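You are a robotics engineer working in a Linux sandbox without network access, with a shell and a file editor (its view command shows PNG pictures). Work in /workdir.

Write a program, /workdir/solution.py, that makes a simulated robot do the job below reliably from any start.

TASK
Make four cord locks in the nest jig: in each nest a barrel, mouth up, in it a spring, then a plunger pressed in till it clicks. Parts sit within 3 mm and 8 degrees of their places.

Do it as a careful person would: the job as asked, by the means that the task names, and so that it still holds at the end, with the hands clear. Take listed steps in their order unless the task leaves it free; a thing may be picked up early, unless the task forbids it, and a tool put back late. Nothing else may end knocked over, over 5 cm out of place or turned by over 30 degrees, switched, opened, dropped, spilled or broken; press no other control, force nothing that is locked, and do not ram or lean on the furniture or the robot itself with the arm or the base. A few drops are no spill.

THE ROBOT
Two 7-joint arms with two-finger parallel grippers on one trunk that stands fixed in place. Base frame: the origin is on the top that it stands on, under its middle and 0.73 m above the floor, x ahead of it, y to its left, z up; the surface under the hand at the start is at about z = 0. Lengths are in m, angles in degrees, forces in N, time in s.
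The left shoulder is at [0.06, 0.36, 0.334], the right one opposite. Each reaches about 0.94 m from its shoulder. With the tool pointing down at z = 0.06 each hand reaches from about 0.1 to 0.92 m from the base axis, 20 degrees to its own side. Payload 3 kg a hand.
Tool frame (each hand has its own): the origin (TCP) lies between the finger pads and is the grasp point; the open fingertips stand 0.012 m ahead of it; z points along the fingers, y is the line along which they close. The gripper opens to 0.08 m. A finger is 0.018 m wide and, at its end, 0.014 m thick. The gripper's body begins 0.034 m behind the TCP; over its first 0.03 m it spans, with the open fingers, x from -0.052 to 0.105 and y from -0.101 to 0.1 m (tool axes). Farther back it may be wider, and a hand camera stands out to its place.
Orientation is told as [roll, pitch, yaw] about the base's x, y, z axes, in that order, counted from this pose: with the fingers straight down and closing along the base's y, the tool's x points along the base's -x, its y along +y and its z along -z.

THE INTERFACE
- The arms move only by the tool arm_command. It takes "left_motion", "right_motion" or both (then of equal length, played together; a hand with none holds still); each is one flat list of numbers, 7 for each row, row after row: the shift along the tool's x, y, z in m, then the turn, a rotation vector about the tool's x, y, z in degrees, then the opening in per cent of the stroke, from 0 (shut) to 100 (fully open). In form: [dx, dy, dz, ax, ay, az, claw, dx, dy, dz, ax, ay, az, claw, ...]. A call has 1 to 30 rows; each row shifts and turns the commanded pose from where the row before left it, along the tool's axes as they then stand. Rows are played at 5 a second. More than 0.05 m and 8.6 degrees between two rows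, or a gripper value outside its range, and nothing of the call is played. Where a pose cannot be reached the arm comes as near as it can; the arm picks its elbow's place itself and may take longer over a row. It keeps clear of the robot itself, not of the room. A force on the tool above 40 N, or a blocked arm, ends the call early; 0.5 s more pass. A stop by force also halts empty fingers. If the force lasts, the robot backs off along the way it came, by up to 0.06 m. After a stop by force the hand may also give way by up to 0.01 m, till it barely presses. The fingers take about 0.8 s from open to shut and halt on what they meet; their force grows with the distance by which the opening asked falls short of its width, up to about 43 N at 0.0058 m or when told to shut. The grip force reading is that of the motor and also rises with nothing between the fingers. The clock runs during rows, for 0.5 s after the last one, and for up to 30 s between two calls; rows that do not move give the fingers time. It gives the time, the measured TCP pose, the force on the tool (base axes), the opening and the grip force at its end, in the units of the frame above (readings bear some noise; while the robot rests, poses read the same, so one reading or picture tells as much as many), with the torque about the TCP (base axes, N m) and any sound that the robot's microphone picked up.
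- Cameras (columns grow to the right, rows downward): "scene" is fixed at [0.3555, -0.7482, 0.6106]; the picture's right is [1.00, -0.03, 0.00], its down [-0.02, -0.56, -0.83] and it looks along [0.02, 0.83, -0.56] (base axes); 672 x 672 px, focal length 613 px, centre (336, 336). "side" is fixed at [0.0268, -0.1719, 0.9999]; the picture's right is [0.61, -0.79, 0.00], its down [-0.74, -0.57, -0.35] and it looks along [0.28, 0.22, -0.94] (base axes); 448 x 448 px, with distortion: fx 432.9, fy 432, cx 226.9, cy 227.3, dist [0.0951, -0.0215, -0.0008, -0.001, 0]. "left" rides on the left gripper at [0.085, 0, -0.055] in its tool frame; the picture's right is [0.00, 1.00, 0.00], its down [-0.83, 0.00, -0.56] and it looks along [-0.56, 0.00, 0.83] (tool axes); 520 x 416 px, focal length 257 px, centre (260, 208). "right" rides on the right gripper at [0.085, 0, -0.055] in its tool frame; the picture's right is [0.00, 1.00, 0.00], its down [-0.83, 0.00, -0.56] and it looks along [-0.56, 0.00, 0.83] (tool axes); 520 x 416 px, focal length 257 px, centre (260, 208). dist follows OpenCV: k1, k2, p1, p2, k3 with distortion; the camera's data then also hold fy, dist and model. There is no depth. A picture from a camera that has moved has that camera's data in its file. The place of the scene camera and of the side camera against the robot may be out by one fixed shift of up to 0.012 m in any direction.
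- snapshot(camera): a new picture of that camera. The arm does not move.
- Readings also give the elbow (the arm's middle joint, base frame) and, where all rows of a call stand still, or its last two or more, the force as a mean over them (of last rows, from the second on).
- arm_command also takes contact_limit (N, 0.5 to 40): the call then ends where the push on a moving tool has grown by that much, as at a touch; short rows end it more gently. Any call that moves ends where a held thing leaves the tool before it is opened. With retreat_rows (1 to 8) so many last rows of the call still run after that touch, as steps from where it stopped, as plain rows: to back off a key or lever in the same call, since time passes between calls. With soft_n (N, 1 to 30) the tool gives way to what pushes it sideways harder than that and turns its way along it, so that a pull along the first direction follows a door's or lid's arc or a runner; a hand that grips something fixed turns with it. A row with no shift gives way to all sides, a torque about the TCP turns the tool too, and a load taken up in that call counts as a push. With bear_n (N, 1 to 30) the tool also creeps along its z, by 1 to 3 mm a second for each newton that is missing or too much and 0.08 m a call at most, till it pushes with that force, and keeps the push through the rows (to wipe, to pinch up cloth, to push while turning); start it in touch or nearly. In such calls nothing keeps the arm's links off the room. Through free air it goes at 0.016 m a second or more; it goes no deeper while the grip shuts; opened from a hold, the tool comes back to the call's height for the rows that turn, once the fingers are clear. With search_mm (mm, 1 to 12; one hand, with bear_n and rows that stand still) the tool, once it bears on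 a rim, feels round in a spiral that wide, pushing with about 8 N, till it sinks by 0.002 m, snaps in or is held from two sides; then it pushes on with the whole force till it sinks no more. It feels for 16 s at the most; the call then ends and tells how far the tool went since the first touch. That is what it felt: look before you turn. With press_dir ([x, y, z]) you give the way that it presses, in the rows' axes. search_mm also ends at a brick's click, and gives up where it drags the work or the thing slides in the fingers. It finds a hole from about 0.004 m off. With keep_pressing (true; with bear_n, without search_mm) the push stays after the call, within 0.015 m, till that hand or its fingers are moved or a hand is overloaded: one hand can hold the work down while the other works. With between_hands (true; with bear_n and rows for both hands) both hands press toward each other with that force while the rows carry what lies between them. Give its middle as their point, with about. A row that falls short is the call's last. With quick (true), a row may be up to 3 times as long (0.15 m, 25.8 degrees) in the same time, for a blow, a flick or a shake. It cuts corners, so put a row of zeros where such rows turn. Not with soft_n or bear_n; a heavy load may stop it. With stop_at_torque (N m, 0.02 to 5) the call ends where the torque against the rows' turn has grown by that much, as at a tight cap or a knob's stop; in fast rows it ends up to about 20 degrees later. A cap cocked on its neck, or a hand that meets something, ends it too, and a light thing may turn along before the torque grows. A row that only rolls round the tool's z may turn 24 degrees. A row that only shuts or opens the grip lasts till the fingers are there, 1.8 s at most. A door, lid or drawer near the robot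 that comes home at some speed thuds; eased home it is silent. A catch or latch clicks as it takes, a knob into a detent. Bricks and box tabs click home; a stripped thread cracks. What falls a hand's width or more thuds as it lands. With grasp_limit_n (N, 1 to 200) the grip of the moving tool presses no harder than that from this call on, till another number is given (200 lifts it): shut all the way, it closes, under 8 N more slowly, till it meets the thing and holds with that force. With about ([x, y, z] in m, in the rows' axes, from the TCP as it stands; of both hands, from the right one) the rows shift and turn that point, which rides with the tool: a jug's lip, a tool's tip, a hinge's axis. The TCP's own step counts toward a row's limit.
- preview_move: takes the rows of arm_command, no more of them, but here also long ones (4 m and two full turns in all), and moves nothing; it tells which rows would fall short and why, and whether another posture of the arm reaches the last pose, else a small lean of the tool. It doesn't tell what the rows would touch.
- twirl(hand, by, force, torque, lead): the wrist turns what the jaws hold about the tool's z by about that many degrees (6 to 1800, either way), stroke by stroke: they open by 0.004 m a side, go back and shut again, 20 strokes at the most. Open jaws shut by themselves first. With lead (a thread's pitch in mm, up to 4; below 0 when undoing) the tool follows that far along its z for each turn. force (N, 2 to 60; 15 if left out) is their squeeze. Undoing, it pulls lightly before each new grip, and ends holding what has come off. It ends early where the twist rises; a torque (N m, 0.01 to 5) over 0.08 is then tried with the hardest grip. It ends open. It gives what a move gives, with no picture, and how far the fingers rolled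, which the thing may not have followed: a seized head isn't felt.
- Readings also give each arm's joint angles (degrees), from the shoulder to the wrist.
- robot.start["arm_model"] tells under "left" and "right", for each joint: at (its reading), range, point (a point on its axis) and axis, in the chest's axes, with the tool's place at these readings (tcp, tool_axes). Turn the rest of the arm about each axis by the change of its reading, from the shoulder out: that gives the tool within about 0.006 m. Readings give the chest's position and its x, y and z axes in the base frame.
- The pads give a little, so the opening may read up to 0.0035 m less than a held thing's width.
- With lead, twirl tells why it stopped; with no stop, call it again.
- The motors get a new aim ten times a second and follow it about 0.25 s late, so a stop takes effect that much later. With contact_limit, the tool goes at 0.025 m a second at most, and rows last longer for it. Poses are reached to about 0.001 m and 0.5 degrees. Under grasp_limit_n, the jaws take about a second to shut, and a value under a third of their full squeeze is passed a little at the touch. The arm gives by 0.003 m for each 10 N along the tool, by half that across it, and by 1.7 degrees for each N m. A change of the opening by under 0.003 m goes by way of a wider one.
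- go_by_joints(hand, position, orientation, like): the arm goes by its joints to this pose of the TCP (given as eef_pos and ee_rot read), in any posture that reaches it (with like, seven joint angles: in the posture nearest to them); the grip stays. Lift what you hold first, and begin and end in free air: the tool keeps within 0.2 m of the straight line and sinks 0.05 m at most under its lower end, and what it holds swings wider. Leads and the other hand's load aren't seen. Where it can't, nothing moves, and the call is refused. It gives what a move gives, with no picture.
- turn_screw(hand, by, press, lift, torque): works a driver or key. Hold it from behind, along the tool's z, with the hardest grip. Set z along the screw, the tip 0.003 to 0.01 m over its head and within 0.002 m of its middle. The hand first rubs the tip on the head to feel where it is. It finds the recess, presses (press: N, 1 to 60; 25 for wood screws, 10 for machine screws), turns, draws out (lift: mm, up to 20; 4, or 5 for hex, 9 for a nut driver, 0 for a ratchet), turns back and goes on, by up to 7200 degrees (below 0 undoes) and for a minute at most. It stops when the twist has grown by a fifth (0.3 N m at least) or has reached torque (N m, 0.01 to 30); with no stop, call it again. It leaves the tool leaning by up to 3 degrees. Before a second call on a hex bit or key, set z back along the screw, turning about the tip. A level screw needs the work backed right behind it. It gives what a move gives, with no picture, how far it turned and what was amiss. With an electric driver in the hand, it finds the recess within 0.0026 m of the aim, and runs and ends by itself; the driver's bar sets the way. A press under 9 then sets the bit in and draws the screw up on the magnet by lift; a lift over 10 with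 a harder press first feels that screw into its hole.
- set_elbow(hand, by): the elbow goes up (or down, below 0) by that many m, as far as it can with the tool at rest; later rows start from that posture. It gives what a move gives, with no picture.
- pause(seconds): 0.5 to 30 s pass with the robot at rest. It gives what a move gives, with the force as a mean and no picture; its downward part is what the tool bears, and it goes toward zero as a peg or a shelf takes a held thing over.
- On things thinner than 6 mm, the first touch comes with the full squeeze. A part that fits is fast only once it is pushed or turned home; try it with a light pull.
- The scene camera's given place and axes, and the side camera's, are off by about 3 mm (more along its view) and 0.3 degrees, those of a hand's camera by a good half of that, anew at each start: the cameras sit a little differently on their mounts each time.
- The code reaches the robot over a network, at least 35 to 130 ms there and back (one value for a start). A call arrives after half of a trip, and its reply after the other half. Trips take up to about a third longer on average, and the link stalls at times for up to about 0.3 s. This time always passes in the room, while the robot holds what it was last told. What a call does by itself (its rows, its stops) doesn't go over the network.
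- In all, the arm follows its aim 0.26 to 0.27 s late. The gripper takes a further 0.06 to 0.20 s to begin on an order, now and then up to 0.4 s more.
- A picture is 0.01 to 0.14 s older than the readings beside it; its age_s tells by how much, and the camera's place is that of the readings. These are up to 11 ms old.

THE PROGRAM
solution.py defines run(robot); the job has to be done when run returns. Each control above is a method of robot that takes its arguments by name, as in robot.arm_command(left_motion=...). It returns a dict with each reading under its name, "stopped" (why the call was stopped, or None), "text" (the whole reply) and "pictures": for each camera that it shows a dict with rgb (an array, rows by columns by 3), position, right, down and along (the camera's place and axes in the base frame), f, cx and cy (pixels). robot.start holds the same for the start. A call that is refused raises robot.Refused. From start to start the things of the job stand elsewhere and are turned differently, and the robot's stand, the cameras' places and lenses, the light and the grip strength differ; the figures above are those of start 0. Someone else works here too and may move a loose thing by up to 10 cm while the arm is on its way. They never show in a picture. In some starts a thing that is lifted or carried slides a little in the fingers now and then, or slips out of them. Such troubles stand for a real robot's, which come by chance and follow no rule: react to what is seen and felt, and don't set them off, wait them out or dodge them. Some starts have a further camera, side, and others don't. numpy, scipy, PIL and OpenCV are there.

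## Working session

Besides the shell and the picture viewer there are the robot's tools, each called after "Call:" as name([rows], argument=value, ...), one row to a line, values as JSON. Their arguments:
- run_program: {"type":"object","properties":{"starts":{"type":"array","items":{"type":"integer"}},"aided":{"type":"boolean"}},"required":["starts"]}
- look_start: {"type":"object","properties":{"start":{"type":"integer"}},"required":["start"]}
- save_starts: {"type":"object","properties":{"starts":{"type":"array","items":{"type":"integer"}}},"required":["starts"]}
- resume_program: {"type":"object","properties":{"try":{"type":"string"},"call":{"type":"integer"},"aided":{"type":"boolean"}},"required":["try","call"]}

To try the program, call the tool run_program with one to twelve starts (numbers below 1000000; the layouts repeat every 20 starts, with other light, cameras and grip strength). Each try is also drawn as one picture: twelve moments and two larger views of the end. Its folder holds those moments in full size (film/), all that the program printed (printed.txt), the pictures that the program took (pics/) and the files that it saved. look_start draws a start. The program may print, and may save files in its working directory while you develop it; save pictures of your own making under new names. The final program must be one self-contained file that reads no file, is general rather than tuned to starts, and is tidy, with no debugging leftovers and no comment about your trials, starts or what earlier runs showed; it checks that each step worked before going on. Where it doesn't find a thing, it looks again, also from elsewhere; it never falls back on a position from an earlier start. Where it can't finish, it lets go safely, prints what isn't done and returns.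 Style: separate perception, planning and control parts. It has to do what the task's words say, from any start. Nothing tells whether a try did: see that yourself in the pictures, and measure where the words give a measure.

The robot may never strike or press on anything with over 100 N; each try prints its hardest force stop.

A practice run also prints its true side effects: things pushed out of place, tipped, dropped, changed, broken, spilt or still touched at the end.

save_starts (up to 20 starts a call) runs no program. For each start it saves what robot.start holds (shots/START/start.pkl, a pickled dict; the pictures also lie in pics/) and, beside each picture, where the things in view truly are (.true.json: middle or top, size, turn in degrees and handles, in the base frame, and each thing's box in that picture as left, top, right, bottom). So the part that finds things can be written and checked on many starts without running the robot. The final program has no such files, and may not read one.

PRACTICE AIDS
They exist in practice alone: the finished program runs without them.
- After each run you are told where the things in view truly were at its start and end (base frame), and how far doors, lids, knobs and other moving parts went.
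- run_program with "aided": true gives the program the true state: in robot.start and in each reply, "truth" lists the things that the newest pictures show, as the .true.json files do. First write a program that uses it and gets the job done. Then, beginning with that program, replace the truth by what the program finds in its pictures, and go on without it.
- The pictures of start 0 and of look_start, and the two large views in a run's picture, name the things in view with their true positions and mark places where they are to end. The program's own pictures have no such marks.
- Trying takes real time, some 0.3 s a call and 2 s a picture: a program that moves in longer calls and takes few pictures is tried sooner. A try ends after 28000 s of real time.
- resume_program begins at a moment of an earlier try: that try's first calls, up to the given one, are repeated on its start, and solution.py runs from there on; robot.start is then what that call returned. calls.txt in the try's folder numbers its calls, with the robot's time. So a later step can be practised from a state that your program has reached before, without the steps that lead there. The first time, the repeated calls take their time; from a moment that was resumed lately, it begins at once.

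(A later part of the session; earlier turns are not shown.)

View /workdir/v/m0.png

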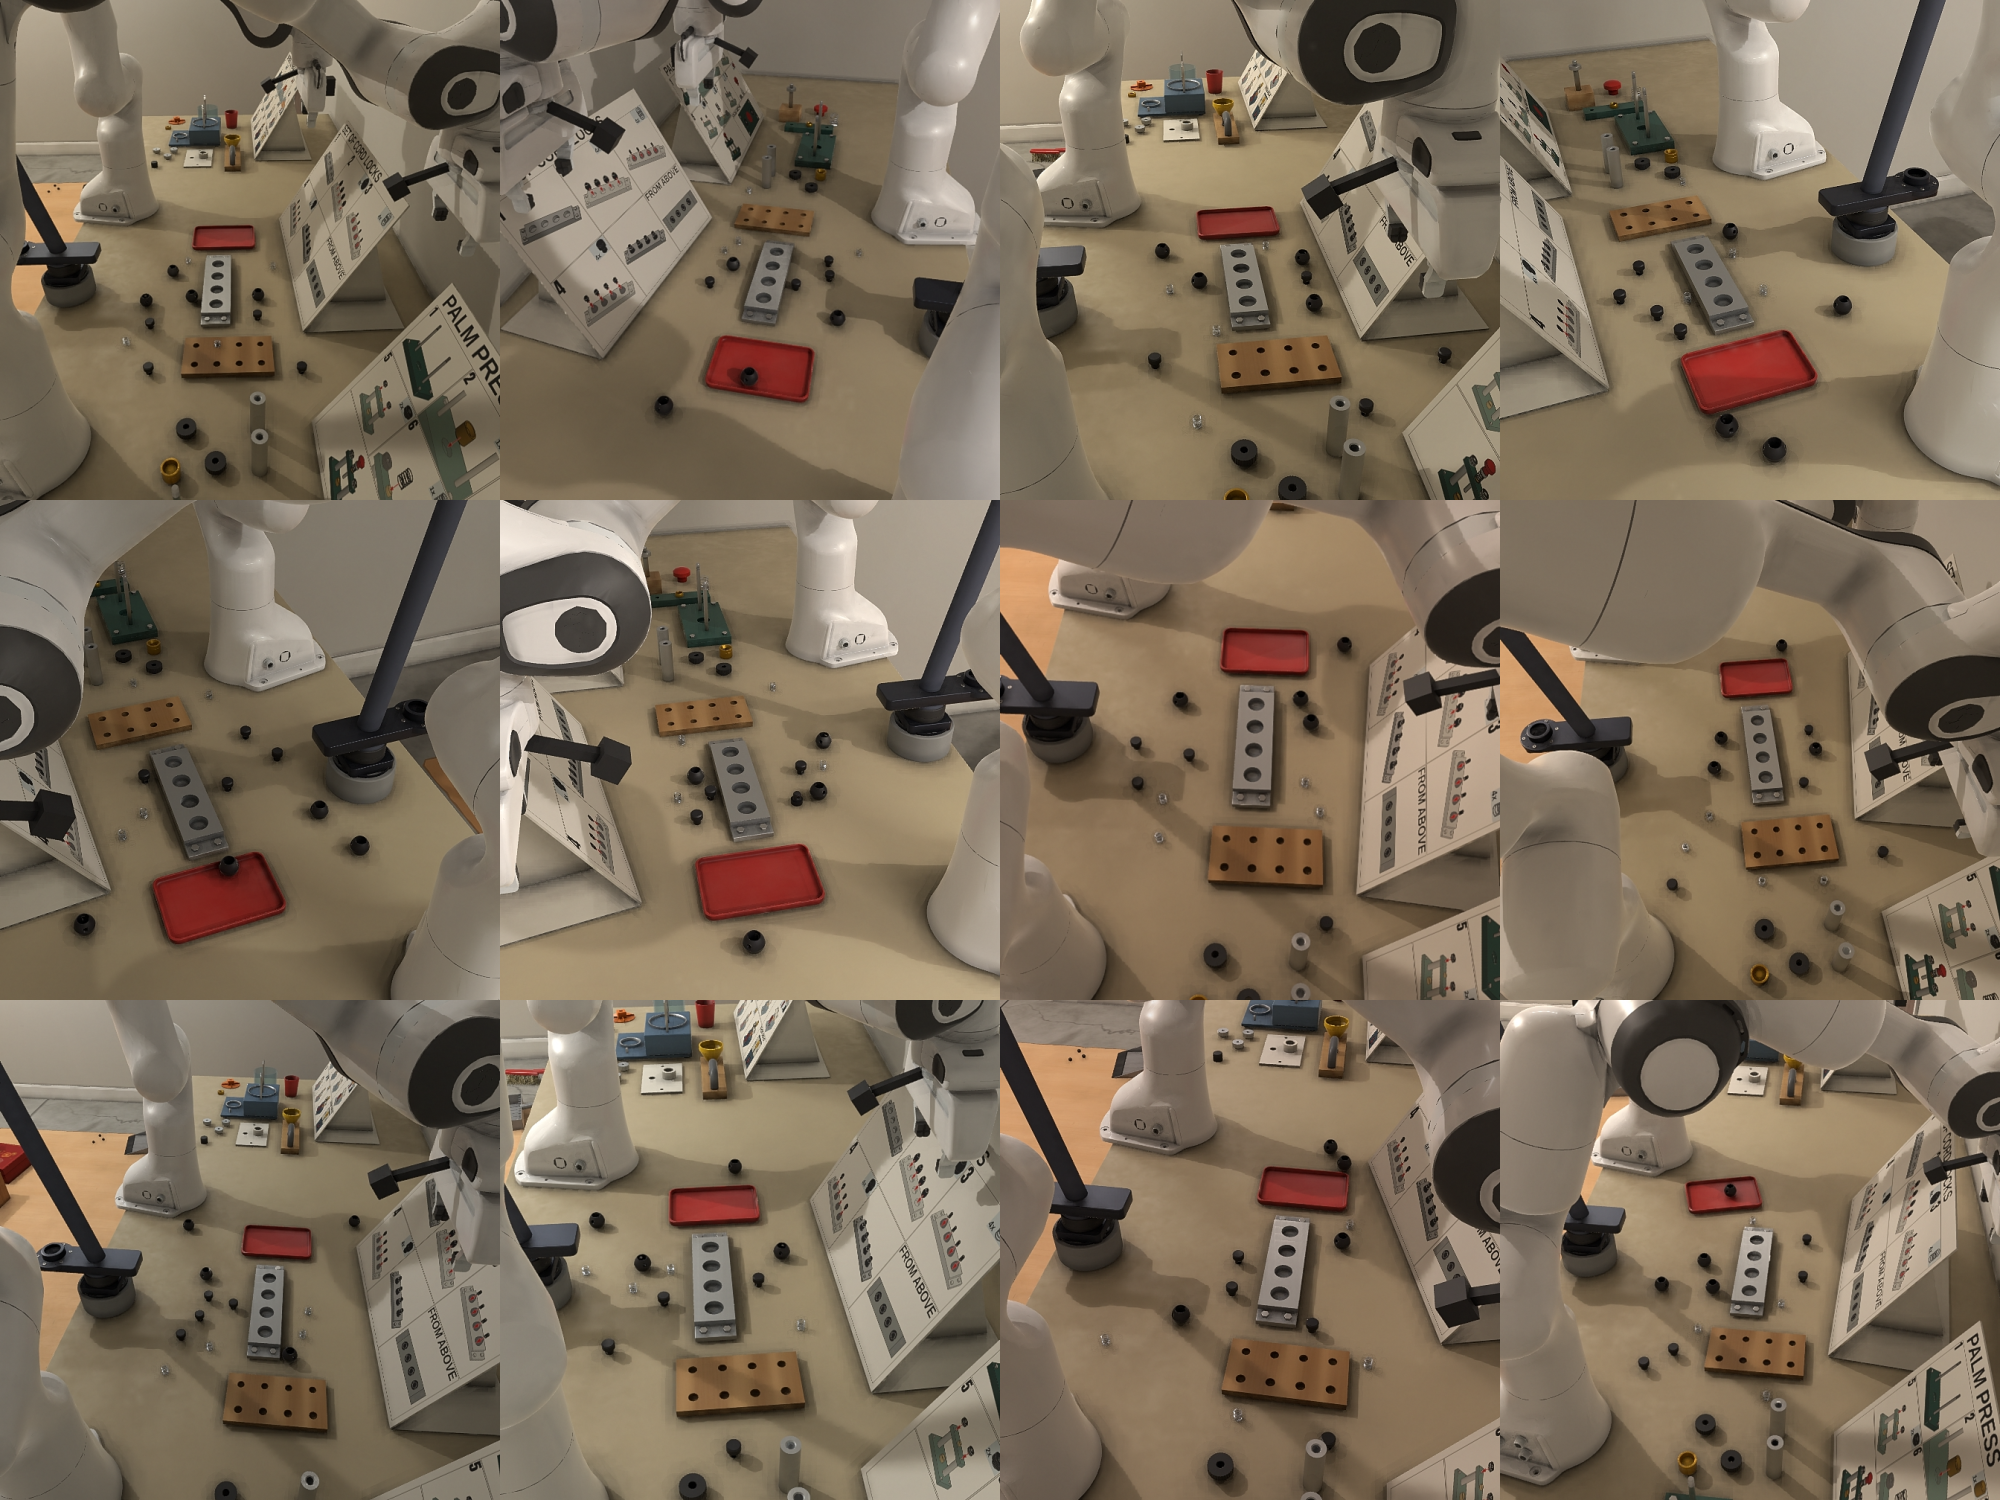

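```bash
cd /workdir; awk '/==/{s=$2} !/==/{if($NF!=0)print s,$0}' all.txt; echo; sed -n '130,400p' all.txt | grep -v -e sleeve -e palm | sed 's/\[0.026, 0.025, 0.023\]//; s/\[0.018, 0.018, 0.019\]//; s/\[0.01, 0.01, 0.007\]//' | cut -c1-90
```

```text
5     big plunger [0.229, 0.103, 0.01] [0.018, 0.018, 0.019] 97.0 180
14     big plunger [0.416, -0.231, 0.01] [0.018, 0.018, 0.019] -166.0 180
17     big plunger [0.309, -0.031, 0.019] [0.018, 0.018, 0.019] -60.0 30
18     big plunger [0.223, -0.089, 0.009] [0.018, 0.018, 0.019] 167.0 90

    big ball barrel [0.178, 0.073, 0.012]  66.0 0
    big plunger [0.241, -0.003, 0.01]  -117.0 0
    big plunger [0.192, 0.014, 0.01]  69.0 0
    big plunger [0.183, -0.037, 0.01]  -41.0 0
    big plunger [0.158, -0.084, 0.01]  26.0 0
    black thumb nut [0.27, -0.34, 0.008] [0.03, 0.03, 0.015] 90.0 0
    red barrel tray [0.315, 0.195, 0.006] [0.1, 0.15, 0.011] -90.0 0
    set of cord locks leaflet [0.591, -0.011, 0.133] [0.42, 0.193, 0.265] -88.0 0
    spring and plunger holder [0.33, -0.195, 0.006] [0.084, 0.156, 0.011] -90.0 0
== 9 [0.5487, 0.3324, 0.287] [0.0, 0.0, 0.0] [0.5273, -0.0626, 0.2586] [0.0, 0.0, 0.0] ['s
    big ball barrel [0.073, 0.16, 0.012]  63.0 0
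    big ball barrel [0.364, 0.054, 0.012]  -106.0 0
    big ball barrel [0.309, 0.305, 0.012]  31.0 0
    big ball barrel [0.152, 0.044, 0.012]  -71.0 0
    big plunger [0.323, -0.009, 0.01]  29.0 0
    big plunger [0.185, -0.037, 0.01]  -58.0 0
    big plunger [0.113, -0.124, 0.01]  40.0 0
    big plunger [0.268, -0.295, 0.01]  -96.0 0
    set of cord locks leaflet [0.533, -0.011, 0.133] [0.42, 0.193, 0.265] -88.0 0
    short steel spring [0.139, -0.005, 0.003]  51.0 0
    short steel spring [0.194, 0.032, 0.003]  -122.0 0
    short steel spring [0.067, 0.04, 0.003]  34.0 0
    short steel spring [0.373, -0.102, 0.003]  -147.0 0
    spring and plunger holder [0.28, -0.195, 0.006] [0.084, 0.156, 0.011] -90.0 0
== 10 [0.6497, 0.1705, 0.2433] [0.0, 0.0, 0.0] [0.5571, -0.3621, 0.2732] [0.0, 0.0, 0.0] [
    big ball barrel [0.174, -0.122, 0.012]  -146.0 0
    big ball barrel [0.387, 0.062, 0.012]  40.0 0
    big ball barrel [0.353, 0.319, 0.012]  67.0 0
    big ball barrel [0.38, 0.271, 0.012]  -163.0 0
    big plunger [0.233, 0.004, 0.01]  -64.0 0
    big plunger [0.389, -0.29, 0.01]  -45.0 0
    big plunger [0.235, -0.063, 0.01]  -170.0 0
    big plunger [0.355, -0.115, 0.01]  168.0 0
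    set of cord locks leaflet [0.568, 0.111, 0.133] [0.42, 0.193, 0.265] -75.0 0
    short steel spring [0.082, -0.178, 0.003]  1.0 0
    short steel spring [0.433, -0.165, 0.003]  148.0 0
    short steel spring [0.278, -0.268, 0.003]  20.0 0
== 11 [0.505, 0.4421, 0.2852] [0.0, 0.0, 0.0] [0.6576, -0.1098, 0.257] [0.0, 0.0, 0.0] ['s
    big ball barrel [0.24, -0.06, 0.012]  9.0 0
    big ball barrel [0.149, -0.063, 0.012]  143.0 0
    big ball barrel [0.214, 0.006, 0.012]  11.0 0
    big ball barrel [0.235, 0.217, 0.016]  -115.0 0
    big plunger [0.197, -0.207, 0.01]  177.0 0
    big plunger [0.399, 0.086, 0.01]  -20.0 0
    big plunger [0.396, -0.016, 0.01]  -54.0 0
    big plunger [0.156, -0.24, 0.01]  -148.0 0
    funnel and spout holder [0.335, 0.69, 0.009] [0.184, 0.052, 0.019] -90.0 0
    set of cord locks leaflet [0.562, 0.011, 0.133] [0.42, 0.193, 0.265] -96.0 0
    spring and plunger holder [0.33, -0.195, 0.006] [0.084, 0.156, 0.011] -90.0 0
    yellow inlet funnel [0.335, 0.76, 0.031] [0.056, 0.056, 0.05] 90.0 0
== 12 [0.4989, 0.2538, 0.2815] [0.0, 0.0, 0.0] [0.6194, -0.2146, 0.2643] [0.0, 0.0, 0.0] [
    big ball barrel [0.207, -0.01, 0.012]  -142.0 0
    big ball barrel [0.244, 0.15, 0.016]  173.0 0
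    big ball barrel [0.428, -0.036, 0.012]  -17.0 0
    big ball barrel [0.317, 0.319, 0.012]  -166.0 0
    big plunger [0.225, -0.095, 0.01]  -176.0 0
    big plunger [0.376, -0.045, 0.01]  39.0 0
    big plunger [0.061, -0.211, 0.01]  94.0 0
    big plunger [0.491, -0.24, 0.01]  -92.0 0
    set of cord locks leaflet [0.576, 0.036, 0.133] [0.42, 0.193, 0.265] -86.0 0
    short steel spring [0.41, 0.059, 0.003]  50.0 0
    short steel spring [0.432, 0.002, 0.003]  -171.0 0
== 13 [0.4555, 0.2802, 0.3146] [0.0, 0.0, 0.0] [0.5392, -0.1473, 0.3013] [0.0, 0.0, 0.0] [
    big ball barrel [0.234, 0.299, 0.012]  -120.0 0
    big ball barrel [0.217, 0.115, 0.012]  -93.0 0
    big ball barrel [0.177, 0.267, 0.012]  -22.0 0
    big ball barrel [0.217, -0.003, 0.012]  167.0 0
    big plunger [0.327, -0.327, 0.01]  32.0 0
    big plunger [0.172, 0.027, 0.01]  121.0 0
    big plunger [0.387, -0.279, 0.01]  -160.0 0
    big plunger [0.391, 0.076, 0.01]  3.0 0
    red barrel tray [0.315, 0.195, 0.006] [0.1, 0.15, 0.011] -90.0 0
    set of cord locks leaflet [0.579, 0.062, 0.133] [0.42, 0.193, 0.265] -88.0 0
    short steel spring [0.054, -0.122, 0.003]  125.0 0
    short steel spring [0.437, -0.07, 0.003]  69.0 0
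    short steel spring [0.123, -0.123, 0.003]  -135.0 0
    spring and plunger holder [0.33, -0.195, 0.006] [0.084, 0.156, 0.011] -90.0 0
== 14 [0.5155, 0.1906, 0.2753] [0.0, 0.0, 0.0] [0.5049, -0.2637, 0.2827] [0.0, 0.0, 0.0] [
    big ball barrel [0.37, 0.024, 0.012]  57.0 0
    big ball barrel [0.279, 0.134, 0.016]  -56.0 0
    big ball barrel [0.193, -0.122, 0.012]  18.0 0
    big ball barrel [0.342, -0.073, 0.012]  140.0 0
    big plunger [0.274, -0.343, 0.01]  -64.0 0
    big plunger [0.365, -0.152, 0.01]  -64.0 0
    big plunger [0.06, -0.072, 0.01]  -10.0 0
    big plunger [0.416, -0.231, 0.01]  -166.0 180
    set of cord locks leaflet [0.517, -0.1, 0.133] [0.42, 0.193, 0.265] -86.0 0
    short steel spring [0.087, 0.05, 0.003]  69.0 0
    short steel spring [0.185, 0.01, 0.003]  58.0 0
    short steel spring [0.322, 0.066, 0.003]  -26.0 0
    spring and plunger holder [0.28, -0.245, 0.006] [0.084, 0.156, 0.011] -90.0 0
== 15 [0.5958, 0.3332, 0.3413] [0.0, 0.0, 0.0] [0.6311, -0.2905, 0.32] [0.0, 0.0, 0.0] ['s
    big ball barrel [0.419, 0.253, 0.012]  26.0 0
    big ball barrel [0.16, -0.162, 0.012]  137.0 0
    big ball barrel [0.164, 0.257, 0.012]  -42.0 0
    big ball barrel [0.373, 0.005, 0.012]  40.0 0
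    big plunger [0.383, -0.067, 0.01]  -28.0 0
    big plunger [0.197, -0.239, 0.01]  133.0 0
    big plunger [0.288, -0.281, 0.01]  -107.0 0
    big plunger [0.137, -0.026, 0.01]  155.0 0
    set of cord locks leaflet [0.557, -0.031, 0.133] [0.42, 0.193, 0.265] -86.0 0
    short steel spring [0.4, 0.072, 0.003]  -111.0 0
    short steel spring [0.231, 0.033, 0.003]  83.0 0
    spring and plunger holder [0.33, -0.195, 0.006] [0.084, 0.156, 0.011] -90.0 0
== 16 [0.4846, -0.0236, 0.3291] [0.0, 0.0, 0.0] [0.4946, -0.4776, 0.2751] [0.0, 0.0, 0.0] 
    big ball barrel [0.383, -0.074, 0.012]  -133.0 0
    big ball barrel [0.182, -0.207, 0.012]  -172.0 0
    big ball barrel [0.347, 0.084, 0.016]  149.0 0
    big ball barrel [0.249, -0.179, 0.012]  -48.0 0
    big plunger [0.391, -0.201, 0.01]  -11.0 0
    big plunger [0.262, -0.058, 0.01]  -107.0 0
    big plunger [0.395, -0.12, 0.01]  -69.0 0
    big plunger [0.201, -0.067, 0.01]  97.0 0
    set of cord locks leaflet [0.544, -0.1, 0.133] [0.42, 0.193, 0.265] -90.0 0
    short steel spring [0.191, -0.02, 0.003]  -18.0 0
    short steel spring [0.483, -0.336, 0.003]  -176.0 0
    short steel spring [0.47, -0.398, 0.003]  -52.0 0
    short steel spring [0.382, -0.031, 0.003]  -82.0 0
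== 17 [0.6522, -0.0076, 0.2846] [0.0, 0.0, 0.1] [0.4243, -0.4627, 0.2908] [0.0, 0.0, 0.0] 
    big ball barrel [0.353, 0.224, 0.012]  160.0 0
    big ball barrel [0.074, -0.068, 0.012]  19.0 0
    big ball barrel [0.141, -0.101, 0.012]  46.0 0
    big ball barrel [0.205, -0.114, 0.012]  38.0 0
    big plunger [0.24, 0.013, 0.01]  -47.0 0
    big plunger [0.492, -0.323, 0.01]  -125.0 0
    big plunger [0.309, -0.031, 0.019]  -60.0 30
    big plunger [0.383, -0.393, 0.01]  108.0 0
    set of cord locks leaflet [0.557, -0.067, 0.133] [0.42, 0.193, 0.265] -97.0 0
    short steel spring [0.15, -0.177, 0.003]  -136.0 0
    short steel spring [0.335, -0.426, 0.003]  -27.0 0
    short steel spring [0.352, -0.212, 0.003]  4.0 0
    short steel spring [0.407, -0.147, 0.003]  172.0 0
== 18 [0.5366, -0.0623, 0.3159] [0.0, 0.0, 0.0] [0.4694, -0.4805, 0.2828] [0.0, 0.0, 0.0] 
    big ball barrel [0.153, -0.018, 0.012]  -4.0 0
    big ball barrel [0.085, -0.006, 0.012]  57.0 0
    big ball barrel [0.399, -0.011, 0.012]  124.0 0
    big ball barrel [0.206, -0.062, 0.012]  -142.0 0
    big plunger [0.223, -0.089, 0.009]  167.0 90
    big plunger [0.417, -0.175, 0.01]  74.0 0
    big plunger [0.384, -0.069, 0.01]  -151.0 0
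    big plunger [0.204, -0.347, 0.01]  141.0 0
    set of cord locks leaflet [0.581, -0.101, 0.133] [0.42, 0.193, 0.265] -97.0 0
    short steel spring [0.234, -0.009, 0.003]  112.0 0
    short steel spring [0.206, -0.296, 0.003]  -127.0 0
    short steel spring [0.441, 0.101, 0.003]  -102.0 0
    short steel spring [0.433, -0.375, 0.003]  -14.0 0
== 19 [0.6364, 0.1413, 0.3409] [0.0, 0.0, 0.0] [0.5259, -0.3767, 0.3179] [0.0, 0.0, 0.0] [
    big ball barrel [0.205, -0.027, 0.012]  -136.0 0
    big ball barrel [0.164, -0.108, 0.012]  49.0 0
    big ball barrel [0.155, 0.004, 0.012]  5.0 0
    big ball barrel [0.164, 0.105, 0.012]  -162.0 0
    big plunger [0.245, -0.079, 0.01]  46.0 0
    big plunger [0.37, -0.085, 0.01]  137.0 0
    big plunger [0.321, -0.314, 0.01]  35.0 0
    black thumb nut [0.315, -0.395, 0.008] [0.03, 0.03, 0.015] 90.0 0
    black thumb nut [0.27, -0.34, 0.008] [0.03, 0.03, 0.015] 90.0 0
    set of cord locks leaflet [0.579, -0.039, 0.133] [0.42, 0.193, 0.265] -78.0 0
    spring and plunger holder [0.33, -0.195, 0.006] [0.084, 0.156, 0.011] -90.0 0
```

View /workdir/v/m1.png

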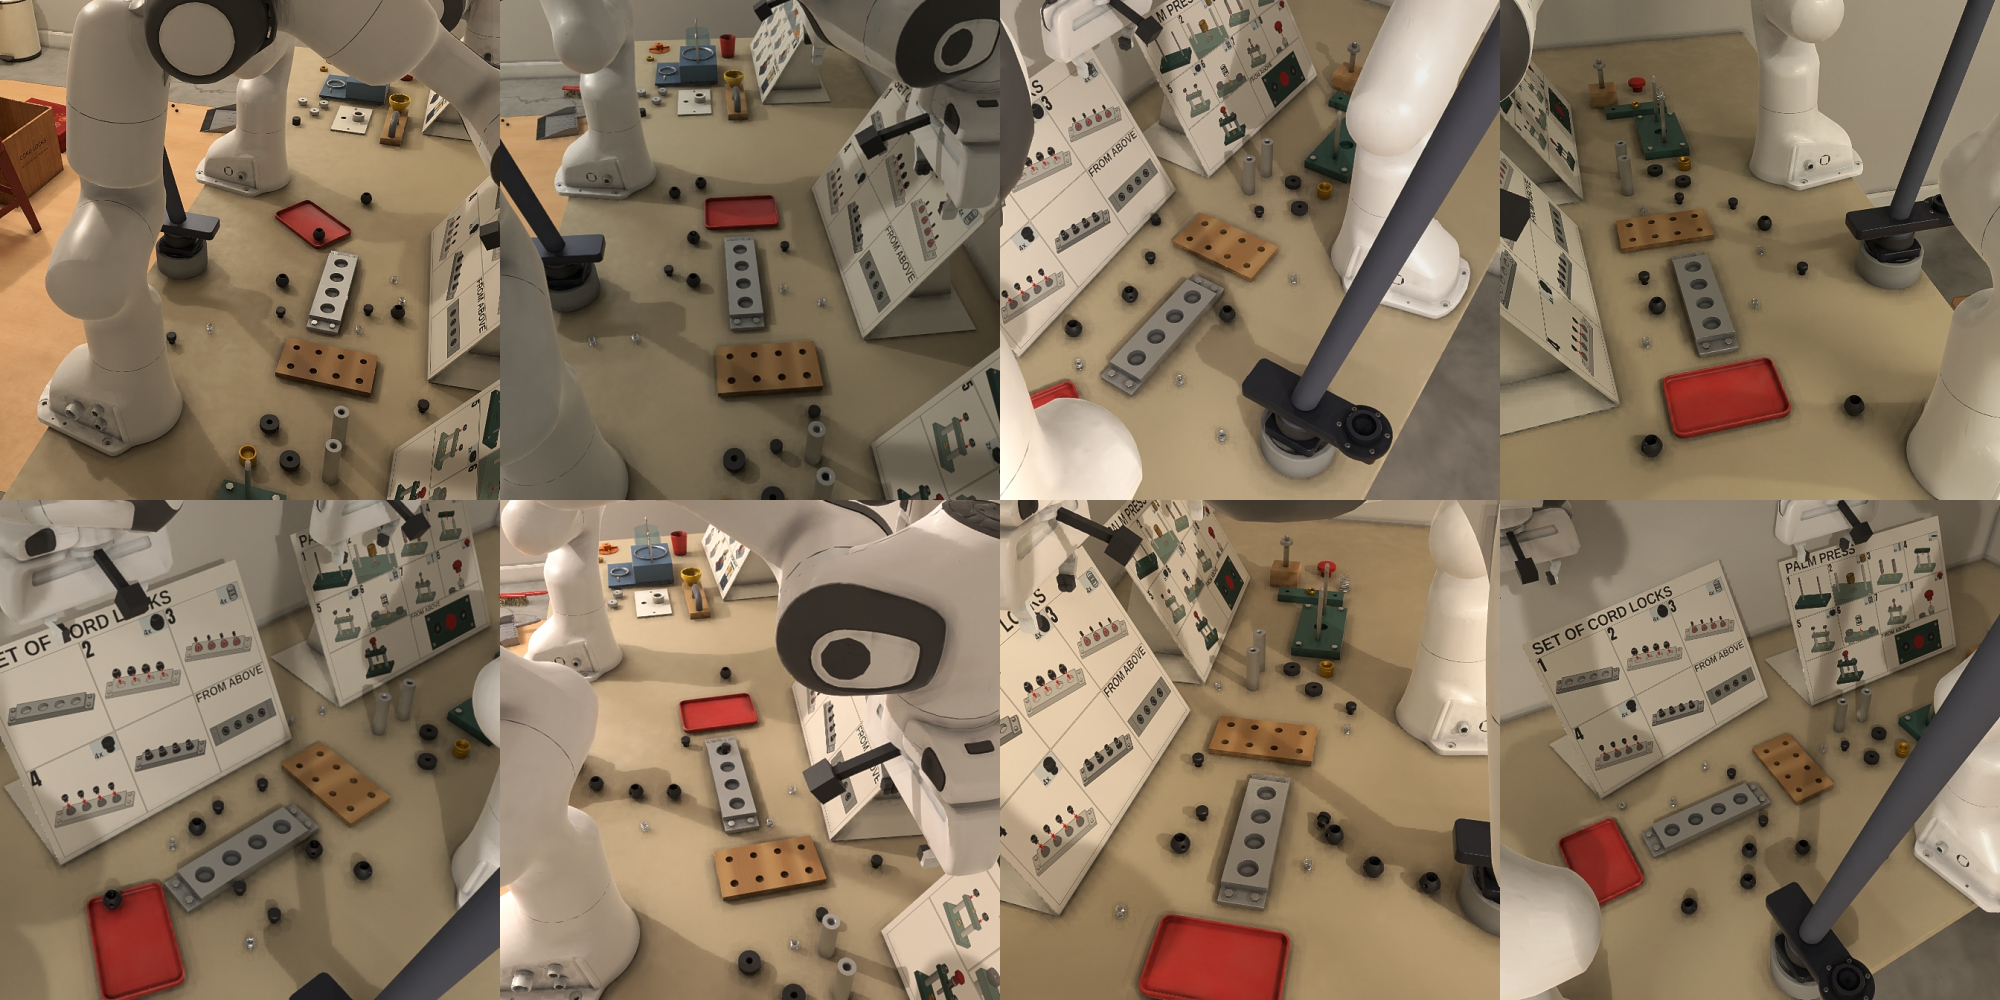

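```bash
cd /workdir; mkdir -p dev; cat > dev/base.py <<'EOF'
import numpy as np, pickle, time
from scipy.spatial.transform import Rotation as Rot
DOWN = np.diag([-1.0, 1.0, -1.0])
def R_of(rpy):
    return Rot.from_euler('xyz', rpy, degrees=True).as_matrix() @ DOWN
class Arm:
    def __init__(s, robot, name):
        s.robot, s.name = robot, name
        s.upd(robot.start); s.claw = 100*min(1,s.r[name+'_gripper_width']/0.08)
    def upd(s, r):
        s.r = r
        s.p = np.array(r[s.name+'_eef_pos']); s.R = R_of(r[s.name+'_ee_rot'])
    def rows(s, p, R, p0=None, R0=None, step=0.04, ang=8.0, claw=None):
        p0 = s.p if p0 is None else p0; R0 = s.R if R0 is None else R0
        rv = Rot.from_matrix(R0.T @ R).as_rotvec()
        n = max(1, int(np.ceil(max(np.linalg.norm(p-p0)/step, np.degrees(np.linalg.norm(rv))/ang))))
        out = []
        for i in range(n):
            Ri = R0 @ Rot.from_rotvec(rv*i/n).as_matrix()
            out.append([*(Ri.T @ (p-p0)/n), *np.degrees(rv/n), s.claw])
        return out
    def play(s, rows, **k):
        for i in range(0, len(rows), 30):
            r = s.robot.arm_command(**{s.name+'_motion': [float(x) for row in rows[i:i+30] for x in row]}, **k)
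            s.upd(r)
            if r['stopped']: print('STOPPED', r['stopped']); break
        return r
    def go(s, p, rpy, claw=None, step=0.04, **k):
        if claw is not None: s.claw = claw
        r = s.play(s.rows(np.array(p,float), R_of(rpy), step=step), **k)
        print('go', s.name, np.round(p,4), rpy, '->', s.p, r[s.name+'_ee_rot'], 'F', r[s.name+'_wrist_force'], 'w', r[s.name+'_gripper_width'], r[s.name+'_gripper_force'], 't', r['time'], 'q', r[s.name+'_joint angles'])
        return r
    def grip(s, claw, **k):
        s.claw = claw
        r = s.play([[0,0,0,0,0,0,claw]], **k)
        print('grip', claw, s.p, 'F', r[s.name+'_wrist_force'], 'w', r[s.name+'_gripper_width'], r[s.name+'_gripper_force'], 't', r['time'])
        return r
LOG=[]
def snap(robot, cam):
    r = robot.snapshot(camera=cam)
    LOG.append(r); pickle.dump(LOG, open('log.pkl','wb'))
    return r
EOF
cat dev/base.py > solution.py; cat >> solution.py <<'EOF'
def run(robot):
    print([a for a in dir(robot) if not a.startswith('_')])
    A = Arm(robot,'right')
    r=A.go([0.6,-0.22,0.33],[0,0,0])
    print(r.keys(), list(r['pictures'])); print(r['text'])
    A.go([0.30,-0.1,0.33],[0,0,0])
    r=snap(robot,'right'); print(r.keys()); print(r['text']); print(r.get('truth'))
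    A.go([0.30,-0.02,0.12],[0,0,0]); r=snap(robot,'right'); print(r.get('truth'))
    A.go([0.30,-0.02,0.12],[0,0,0]);A.go([0.30,-0.02,0.12],[0,0,0])
    A.go([0.32,-0.02,0.06],[0,0,0]); snap(robot,'right')
    A.go([0.41,-0.06,0.05],[0,0,0]); snap(robot,'right')
    A.go([0.41,-0.06,0.08],[0,0,0])
    A.go([0.33,-0.175,0.08],[0,0,0])
    A.go([0.33,-0.175,0.05],[0,0,0]); r=snap(robot,'right'); print(r.get('truth'))
    A.go([0.33,-0.175,0.1],[0,0,0])
    A.go([0.2,-0.15,0.1],[0,0,0])
    A.go([0.2,-0.15,0.05],[0,0,0]); snap(robot,'right')
    A.go([0.3,0,0.2],[0,0,0])
    A.go([0.42,0.07,0.2],[0,-15,0]); snap(robot,'right')
EOF
```

```text
(no output)
```

Call:
run_program(starts=[0], aided=true)

```text
start 0: the program ran to its end; ended at 22 s after 22 calls; force stops 0; side effects: none; picture: runs/002_start0/film.png
truly, at the start (base frame, m): big ball barrel middle [0.164, -0.046, 0.012], turned 107.0 degrees; big ball barrel middle [0.389, -0.036, 0.012], turned -152.0 degrees; big ball barrel middle [0.255, -0.036, 0.012], turned -39.0 degrees; short steel spring middle [0.427, 0.07, 0.003], turned 121.0 degrees; big ball barrel middle [0.207, 0.052, 0.012], turned 166.0 degrees; big plunger middle [0.182, -0.113, 0.01], turned -10.0 degrees; big plunger middle [0.385, -0.096, 0.01], turned 121.0 degrees; big plunger middle [0.196, -0.223, 0.01], turned -63.0 degrees; big plunger middle [0.454, -0.23, 0.01], turned -85.0 degrees; set of cord locks leaflet middle [0.559, 0.074, 0.133], turned -89.0 degrees; short steel spring coils middle [0.427, 0.07, 0.01], slid to 0.0 (shut 0.0, open 0.007); red barrel tray middle [0.315, 0.195, 0.006], turned -90.0 degrees; spacer sleeve middle [0.375, -0.34, 0.038], turned 90.0 degrees; palm press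 leaflet middle [0.554, -0.54, 0.133], turned -90.0 degrees; spacer sleeve middle [0.375, -0.4, 0.038], turned 90.0 degrees; spring and plunger holder middle [0.33, -0.195, 0.006], turned -90.0 degrees
truly, at the end (base frame, m): big ball barrel middle [0.164, -0.046, 0.012], turned 107.0 degrees; big ball barrel middle [0.389, -0.036, 0.012], turned -152.0 degrees; big ball barrel middle [0.255, -0.036, 0.012], turned -39.0 degrees; short steel spring middle [0.427, 0.07, 0.003], turned 121.0 degrees; big ball barrel middle [0.207, 0.052, 0.012], turned 166.0 degrees; big plunger middle [0.182, -0.113, 0.01], turned -10.0 degrees; big plunger middle [0.385, -0.096, 0.01], turned 121.0 degrees; big plunger middle [0.196, -0.223, 0.01], turned -63.0 degrees; big plunger middle [0.454, -0.23, 0.01], turned -85.0 degrees; set of cord locks leaflet middle [0.559, 0.074, 0.133], turned -89.0 degrees; short steel spring coils middle [0.427, 0.07, 0.01], slid to 0.0 (shut 0.0, open 0.007); red barrel tray middle [0.315, 0.195, 0.006], turned -90.0 degrees; spring and plunger holder middle [0.33, -0.195, 0.006], turned -90.0 degrees; short steel spring coils middle [0.145, -0.155, 0.01], slid to 0.0 (shut 0.0, open 0.007); spacer sleeve middle [0.375, -0.34, 0.038], turned 90.0 degrees
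truly, parts that move: short steel spring coils slides from 0 (shut) to 7 (open) mm: 0 at the start, 0 to 0 on the way, 0 at the end
tilt': 0, 'foot_top_z': [0.0, 0.007]}, {'name': 'big ball barrel', 'centre': [0.207, 0.052, 0.012], 'size': [0.026, 0.025, 0.023], 'yaw': 166.0, 'tilt': 0, 'foot_top_z': [0.0, 0.023]}, {'name': 'big plunger', 'centre': [0.182, -0.113, 0.01], 'size': [0.018, 0.018, 0.019], 'yaw': -10.0, 'tilt': 0, 'foot_top_z': [0.0, 0.019]}, {'name': 'big plunger', 'centre': [0.385, -0.096, 0.01], 'size': [0.018, 0.018, 0.019], 'yaw': 121.0, 'tilt': 0, 'foot_top_z': [0.0, 0.019]}, {'name': 'big plunger', 'centre': [0.196, -0.223, 0.01], 'size': [0.018, 0.018, 0.019], 'yaw': -63.0, 'tilt': 0, 'foot_top_z': [0.0, 0.019]}, {'name': 'big plunger', 'centre': [0.454, -0.23, 0.01], 'size': [0.018, 0.018, 0.019], 'yaw': -85.0, 'tilt': 0, 'foot_top_z': [0.0, 0.019]}, {'name': 'short steel spring coils', 'centre': [0.311, -0.174, 0.016], 'moves': 'slides', 'axis': [0.0, 0.0, -1.0], 'now': 0.0, 'shut_open': [0.0, 0.007]}, {'name': 'spring and plunger holder', 'centre': [0.33, -0.195, 0.006], 'size': [0.084, 0.156, 0.011], 'yaw': -90.0, 'tilt': 0, 'foot_top_z': [0.0, 0.011]}, {'name': 'spacer sleeve', 'centre': [0.375, -0.34, 0.038], 'size': [0.022, 0.022, 0.075], 'yaw': 90.0, 'tilt': 0, 'foot_top_z': [0.0, 0.075]}, {'name': 'black thumb nut', 'centre': [0.27, -0.34, 0.008], 'size': [0.03, 0.03, 0.015], 'yaw': 90.0, 'tilt': 0, 'foot_top_z': [0.0, 0.015]}, {'name': 'short steel spring coils', 'centre': [0.145, -0.155, 0.01], 'moves': 'slides', 'axis': [0.0, 0.0, -1.0], 'now': 0.0, 'shut_open': [0.0, 0.007]}, {'name': 'black thumb nut', 'centre': [0.315, -0.395, 0.008], 'size': [0.03, 0.03, 0.015], 'yaw': 90.0, 'tilt': 0, 'foot_top_z': [0.0, 0.015]}]
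go right [ 0.33  -0.175  0.1  ] [0, 0, 0] -> [ 0.328  -0.1758  0.0995] [-0.1, 0.0, 0.1] F [-0.2, 0.9, 0.0] w 0.0799 0.1 t 15.1 q [0.0, -5.6, 38.3, 169.2, 12.6, 15.6, 25.8]
go right [ 0.2  -0.15  0.1 ] [0, 0, 0] -> [ 0.2085 -0.1518  0.0995] [-0.1, 0.2, 0.1] F [-0.2, -0.1, 0.8] w 0.0799 0.1 t 17.4 q [-3.1, -70.4, 92.4, 173.7, 90.0, 70.5, 3.5]
go right [ 0.2  -0.15  0.05] [0, 0, 0] -> [ 0.2008 -0.1484  0.0509] [-0.1, 0.3, 0.1] F [-0.6, 0.2, 0.0] w 0.0799 0.1 t 18.4 q [-7.9, -68.5, 106.0, 171.0, 102.2, 66.6, 1.5]
go right [0.3 0.  0.2] [0, 0, 0] -> [ 0.3021 -0.0006  0.2005] [0.0, -0.2, 0.0] F [-0.2, 0.0, 0.3] w 0.0799 0.1 t 20.6 q [-28.2, -60.2, 82.3, 143.1, 65.5, 70.7, 10.8]
go right [0.42 0.07 0.2 ] [0, -15, 0] -> [0.4188 0.0693 0.2014] [-0.1, -14.8, -0.3] F [0.3, -0.7, 0.8] w 0.0799 0.0 t 22.0 q [-48.3, -56.6, 96.2, 126.3, 60.5, 52.2, 15.1]
```

```bash
cd /workdir/runs/002_start0; ls . pics; cut -c1-330 printed.txt; cat calls.txt | cut -c1-200 | head -5
```

```text
.:
calls.txt
film
film.png
log.pkl
pics
printed.txt
solution.py

pics:
000_left.json
000_left.png
000_right.json
000_right.png
000_scene.json
000_scene.png
000_side.json
000_side.png
003_right.json
003_right.png
006_right.json
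006_right.png
010_right.json
010_right.png
012_right.json
012_right.png
017_right.json
017_right.png
022_right.json
022_right.png
025_right.json
025_right.png
['Refused', 'start']
go right [ 0.6  -0.22  0.33] [0, 0, 0] -> [ 0.6014 -0.2211  0.3291] [0.0, -0.1, 0.0] F [-0.6, -0.8, -0.9] w 0.0799 0.0 t 1.2 q [9.6, 2.1, 4.8, 116.4, -0.2, 61.4, 14.5]
dict_keys(['stopped', 'text', 'time', 'left_eef_pos', 'left_ee_rot', 'left_wrist_force', 'left_wrist_torque', 'left_gripper_width', 'left_gripper_force', 'left_joint angles', 'left_elbow', 'right_eef_pos', 'right_ee_rot', 'right_wrist_force', 'right_wrist_torque', 'right_gripper_width', 'right_gripper_force', 'right_joint angles
time: 1.2
left_eef_pos: [0.5148, 0.2712, 0.2821]
left_ee_rot: [0.0, 0.0, 0.0]
left_wrist_force: [0.2, -1.0, -0.1]
left_wrist_torque: [0.01, 0.01, 0.01]
left_gripper_width: 0.0801
left_gripper_force: 0.0
left_joint angles: [5.8, -10.9, 5.1, 138.7, 1.2, 52.1, 10.1]
left_elbow: [0.079, 0.3506, 0.66]
right_eef_pos: [0.6014, -0.2211, 0.3291]
right_ee_rot: [0.0, -0.1, 0.0]
right_wrist_force: [-0.6, -0.8, -0.9]
right_wrist_torque: [0.04, 0.01, -0.03]
right_gripper_width: 0.0799
right_gripper_force: 0.0
right_joint angles: [9.6, 2.1, 4.8, 116.4, -0.2, 61.4, 14.5]
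right_elbow: [0.1533, -0.3382, 0.6487]
right joints allow a turn about the tool's z of: [100.0, -220.0]
chest position: [0.0001, -0.0002, 0.3341]
chest axes: [[1.0, -0.0001, 0.0], [0.0001, 1.0, 0.0], [0.0, 0.0, 1.0]]
go right [ 0.3  -0.1   0.33] [0, 0, 0] -> [ 0.2993 -0.099   0.3317] [0.0, -0.1, 0.0] F [0.3, -0.1, -0.6] w 0.0799 0.0 t 3.7 q [25.5, -37.2, 20.3, 151.7, 13.4, 64.3, 36.0]
dict_keys(['stopped', 'text', 'taken', 'truth', 'pictures'])
taken
[{'name': 'big ball barrel', 'centre': [0.164, -0.046, 0.012], 'size': [0.026, 0.025, 0.023], 'yaw': 107.0, 'tilt': 0, 'foot_top_z': [0.0, 0.023]}, {'name': 'big ball barrel', 'centre': [0.389, -0.036, 0.012], 'size': [0.026, 0.025, 0.023], 'yaw': -152.0, 'tilt': 0, 'foot_top_z': [0.0, 0.023]}, {'name': 'short steel spring', 'ce
go right [ 0.3  -0.02  0.12] [0, 0, 0] -> [ 0.2961 -0.0197  0.12  ] [-0.2, 0.4, 0.0] F [0.5, -0.4, 0.1] w 0.0799 0.2 t 5.6 q [20.1, 3.3, 34.3, 153.5, -4.2, 24.2, 58.2]
[{'name': 'big ball barrel', 'centre': [0.164, -0.046, 0.012], 'size': [0.026, 0.025, 0.023], 'yaw': 107.0, 'tilt': 0, 'foot_top_z': [0.0, 0.023]}, {'name': 'short steel spring', 'centre': [0.311, -0.174, 0.009], 'size': [0.01, 0.01, 0.007], 'yaw': -14.0, 'tilt': 0, 'foot_top_z': [0.006, 0.013]}, {'name': 'big ball barrel', 'cen
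go right [ 0.3  -0.02  0.12] [0, 0, 0] -> [ 0.3014 -0.0199  0.1199] [-0.1, -0.2, 0.0] F [0.6, 1.0, 0.1] w 0.0799 0.0 t 6.4 q [19.9, 3.7, 33.8, 153.2, -5.6, 23.7, 58.7]
go right [ 0.3  -0.02  0.12] [0, 0, 0] -> [ 0.3004 -0.02    0.1197] [0.5, -0.2, -0.1] F [0.3, -0.2, -0.2] w 0.0799 0.0 t 7.2 q [19.8, 3.5, 33.9, 153.7, -4.7, 23.0, 58.1]
go right [ 0.32 -0.02  0.06] [0, 0, 0] -> [ 0.3207 -0.021   0.0586] [-0.1, 0.3, 0.1] F [-0.2, -0.7, 0.3] w 0.0799 0.1 t 8.2 q [24.3, 17.4, 23.4, 149.0, -23.8, 16.6, 69.5]
go right [ 0.41 -0.06  0.05] [0, 0, 0] -> [ 0.4102 -0.059   0.0518] [0.0, 0.3, 0.1] F [-0.6, 0.1, 0.3] w 0.0799 0.1 t 9.4 q [16.2, 21.7, 20.4, 142.5, -23.3, 18.7, 57.4]
go right [ 0.41 -0.06  0.08] [0, 0, 0] -> [ 0.4099 -0.06    0.08  ] [-0.1, -0.4, 0.0] F [-0.2, -0.1, -1.0] w 0.0799 0.1 t 10.3 q [13.8, 16.6, 23.7, 144.2, -19.4, 21.3, 54.8]
go right [ 0.33  -0.175  0.08 ] [0, 0, 0] -> [ 0.3284 -0.1741  0.0805] [-0.2, -0.1, 0.1] F [0.4, -0.6, 0.4] w 0.0799 0.3 t 12.4 q [4.9, 0.6, 29.2, 168.6, -2.6, 11.0, 36.5]
go right [ 0.33  -0.175  0.05 ] [0, 0, 0] -> [ 0.3312 -0.1756  0.0489] [0.3, -0.1, -0.3] F [-0.2, 0.2, 0.4] w 0.0799 0.1 t 14.0 q [11.0, 10.0, 15.2, 165.8, -29.1, 4.9, 55.3]
[{'name': 'big ball barrel', 'centre': [0.164, -0.046, 0.012], 'size': [0.026, 0.025, 0.023], 'yaw': 107.0, 'tilt': 0, 'foot_top_z': [0.0, 0.023]}, {'name': 'short steel spring', 'centre': [0.311, -0.174, 0.009], 'size': [0.01, 0.01, 0.007], 'yaw': -14.0, 'tilt': 0, 'foot_top_z': [0.006, 0.013]}, {'name': 'big ball barrel', 'cen
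go right [ 0.33  -0.175  0.1  ] [0, 0, 0] -> [ 0.328  -0.1758  0.0995] [-0.1, 0.0, 0.1] F [-0.2, 0.9, 0.0] w 0.0799 0.1 t 15.1 q [0.0, -5.6, 38.3, 169.2, 12.6, 15.6, 25.8]
go right [ 0.2  -0.15  0.1 ] [0, 0, 0] -> [ 0.2085 -0.1518  0.0995] [-0.1, 0.2, 0.1] F [-0.2, -0.1, 0.8] w 0.0799 0.1 t 17.4 q [-3.1, -70.4, 92.4, 173.7, 90.0, 70.5, 3.5]
go right [ 0.2  -0.15  0.05] [0, 0, 0] -> [ 0.2008 -0.1484  0.0509] [-0.1, 0.3, 0.1] F [-0.6, 0.2, 0.0] w 0.0799 0.1 t 18.4 q [-7.9, -68.5, 106.0, 171.0, 102.2, 66.6, 1.5]
go right [0.3 0.  0.2] [0, 0, 0] -> [ 0.3021 -0.0006  0.2005] [0.0, -0.2, 0.0] F [-0.2, 0.0, 0.3] w 0.0799 0.1 t 20.6 q [-28.2, -60.2, 82.3, 143.1, 65.5, 70.7, 10.8]
go right [0.42 0.07 0.2 ] [0, -15, 0] -> [0.4188 0.0693 0.2014] [-0.1, -14.8, -0.3] F [0.3, -0.7, 0.8] w 0.0799 0.0 t 22.0 q [-48.3, -56.6, 96.2, 126.3, 60.5, 52.2, 15.1]
1 1.2 s arm_command
2 3.7 s arm_command
3 3.8 s snapshot
4 5.6 s arm_command
5 5.6 s snapshot
```

```bash
cd /workdir; cat > dev/mont.py <<'EOF'
import sys,cv2,numpy as np
def mont(ims,cols,out):
    h=max(i.shape[0] for i in ims); w=max(i.shape[1] for i in ims)
    ims=[cv2.copyMakeBorder(i,0,h-i.shape[0],0,w-i.shape[1],cv2.BORDER_CONSTANT) for i in ims]
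    while len(ims)%cols: ims.append(np.zeros_like(ims[0]))
    cv2.imwrite(out,np.vstack([np.hstack(ims[i:i+cols]) for i in range(0,len(ims),cols)]))
if __name__=='__main__':
    out,cols,sc=sys.argv[1],int(sys.argv[2]),float(sys.argv[3])
    ims=[]
    for f in sys.argv[4:]:
        i=cv2.resize(cv2.imread(f),None,fx=sc,fy=sc,interpolation=cv2.INTER_CUBIC if sc>1 else cv2.INTER_AREA)
        cv2.putText(i,f.split('/')[-1][:-4],(3,14),0,0.5,(0,255,255),1); ims.append(i)
    mont(ims,cols,out)
EOF
python3 dev/mont.py v/a.png 3 1.25 runs/002_start0/pics/0{03,06,10,12,17,22}_right.png
```

```text
(no output)
```

View /workdir/v/a.png

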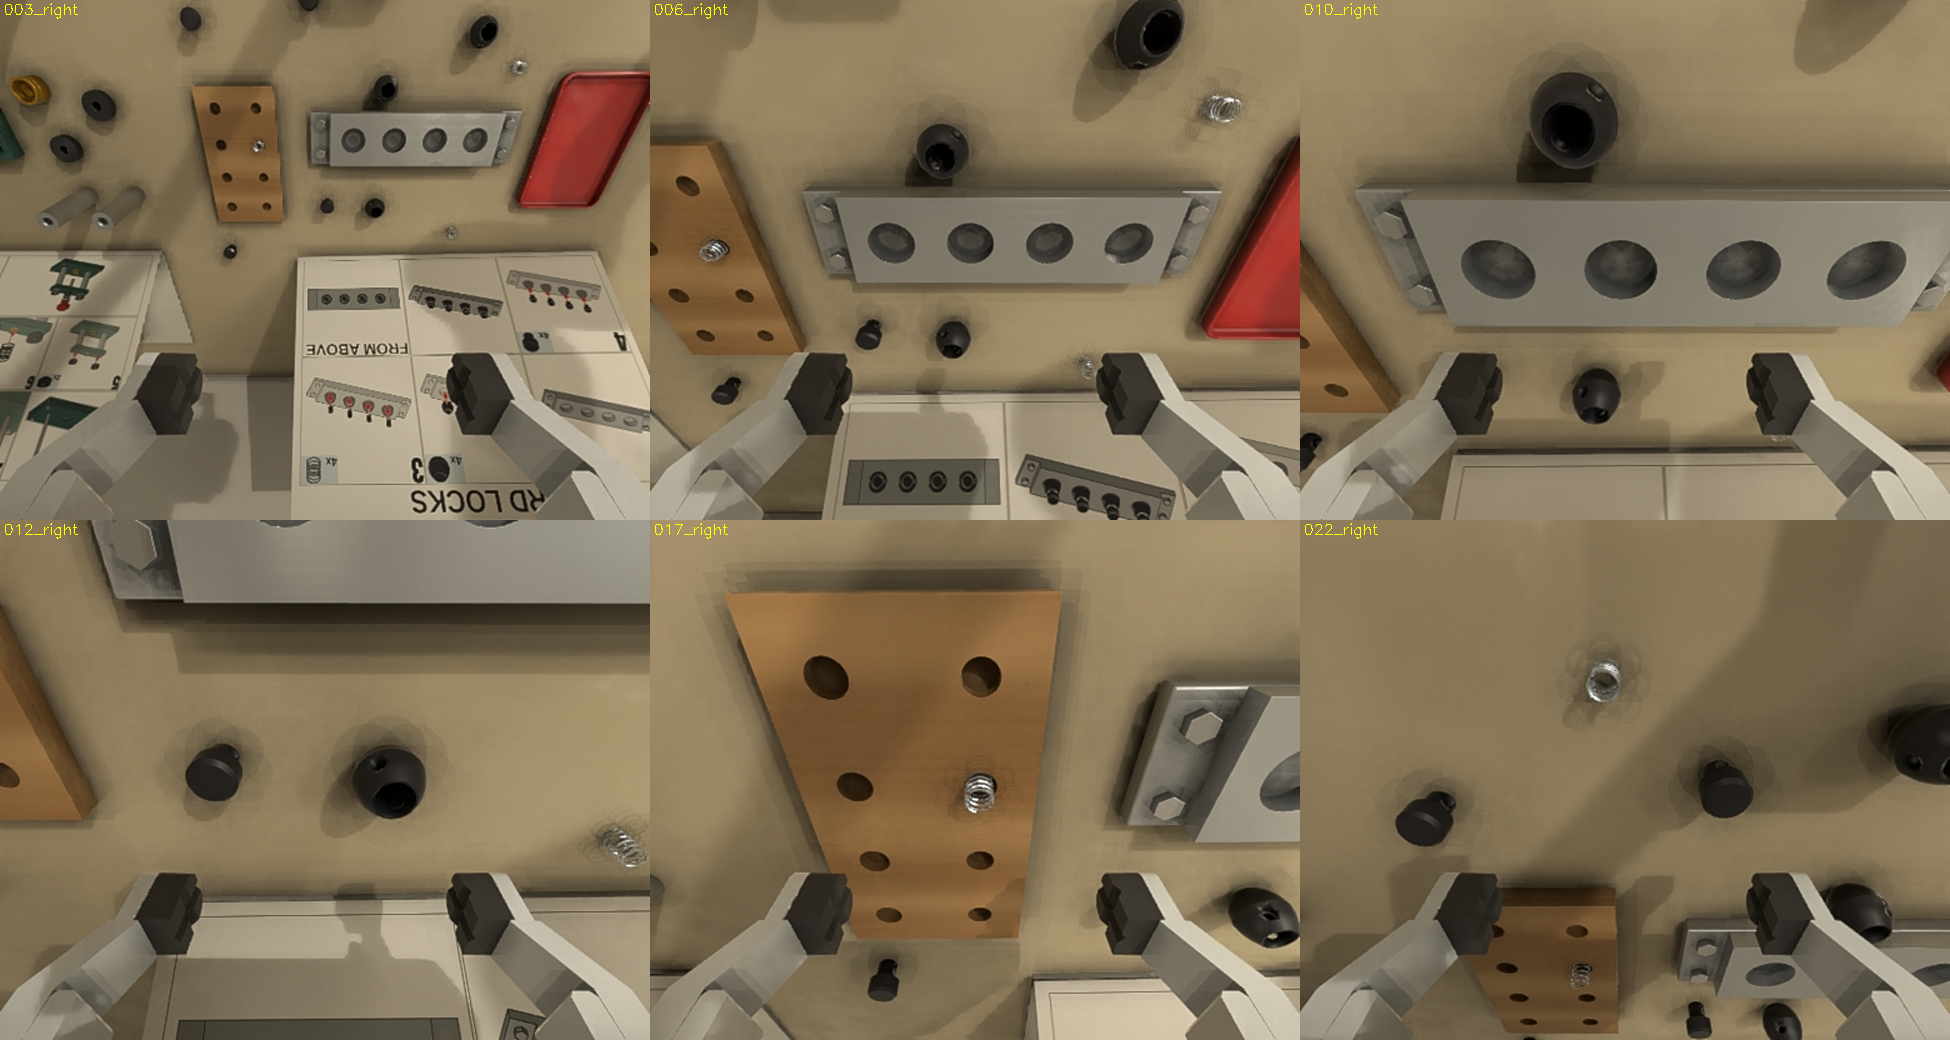

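```bash
cd /workdir; python3 -c "
import cv2,sys; sys.path.insert(0,'dev')
from mont import mont
P='runs/002_start0/pics/%03d_right.png'
L=[(10,220,96,48),(12,172,203,40),(12,312,210,40),(17,264,218,24),(22,243,130,24),(22,101,238,40),(10,257,216,40),(10,237,316,30),(17,186,368,24),(22,135,315,50),(12,498,262,24),(17,490,318,32)]
import numpy as np
ims=[]
for n,x,y,r in L:
    i=cv2.imread(P%n); c=cv2.getRectSubPix(i,(2*r,2*r),(x,y)); c=cv2.resize(c,(440,440),interpolation=cv2.INTER_CUBIC)[::-1,::-1]
    ims.append((255*(c/255.)**0.6).astype(np.uint8))
mont(ims,4,'v/a.png')
"
```

```text
(no output)
```

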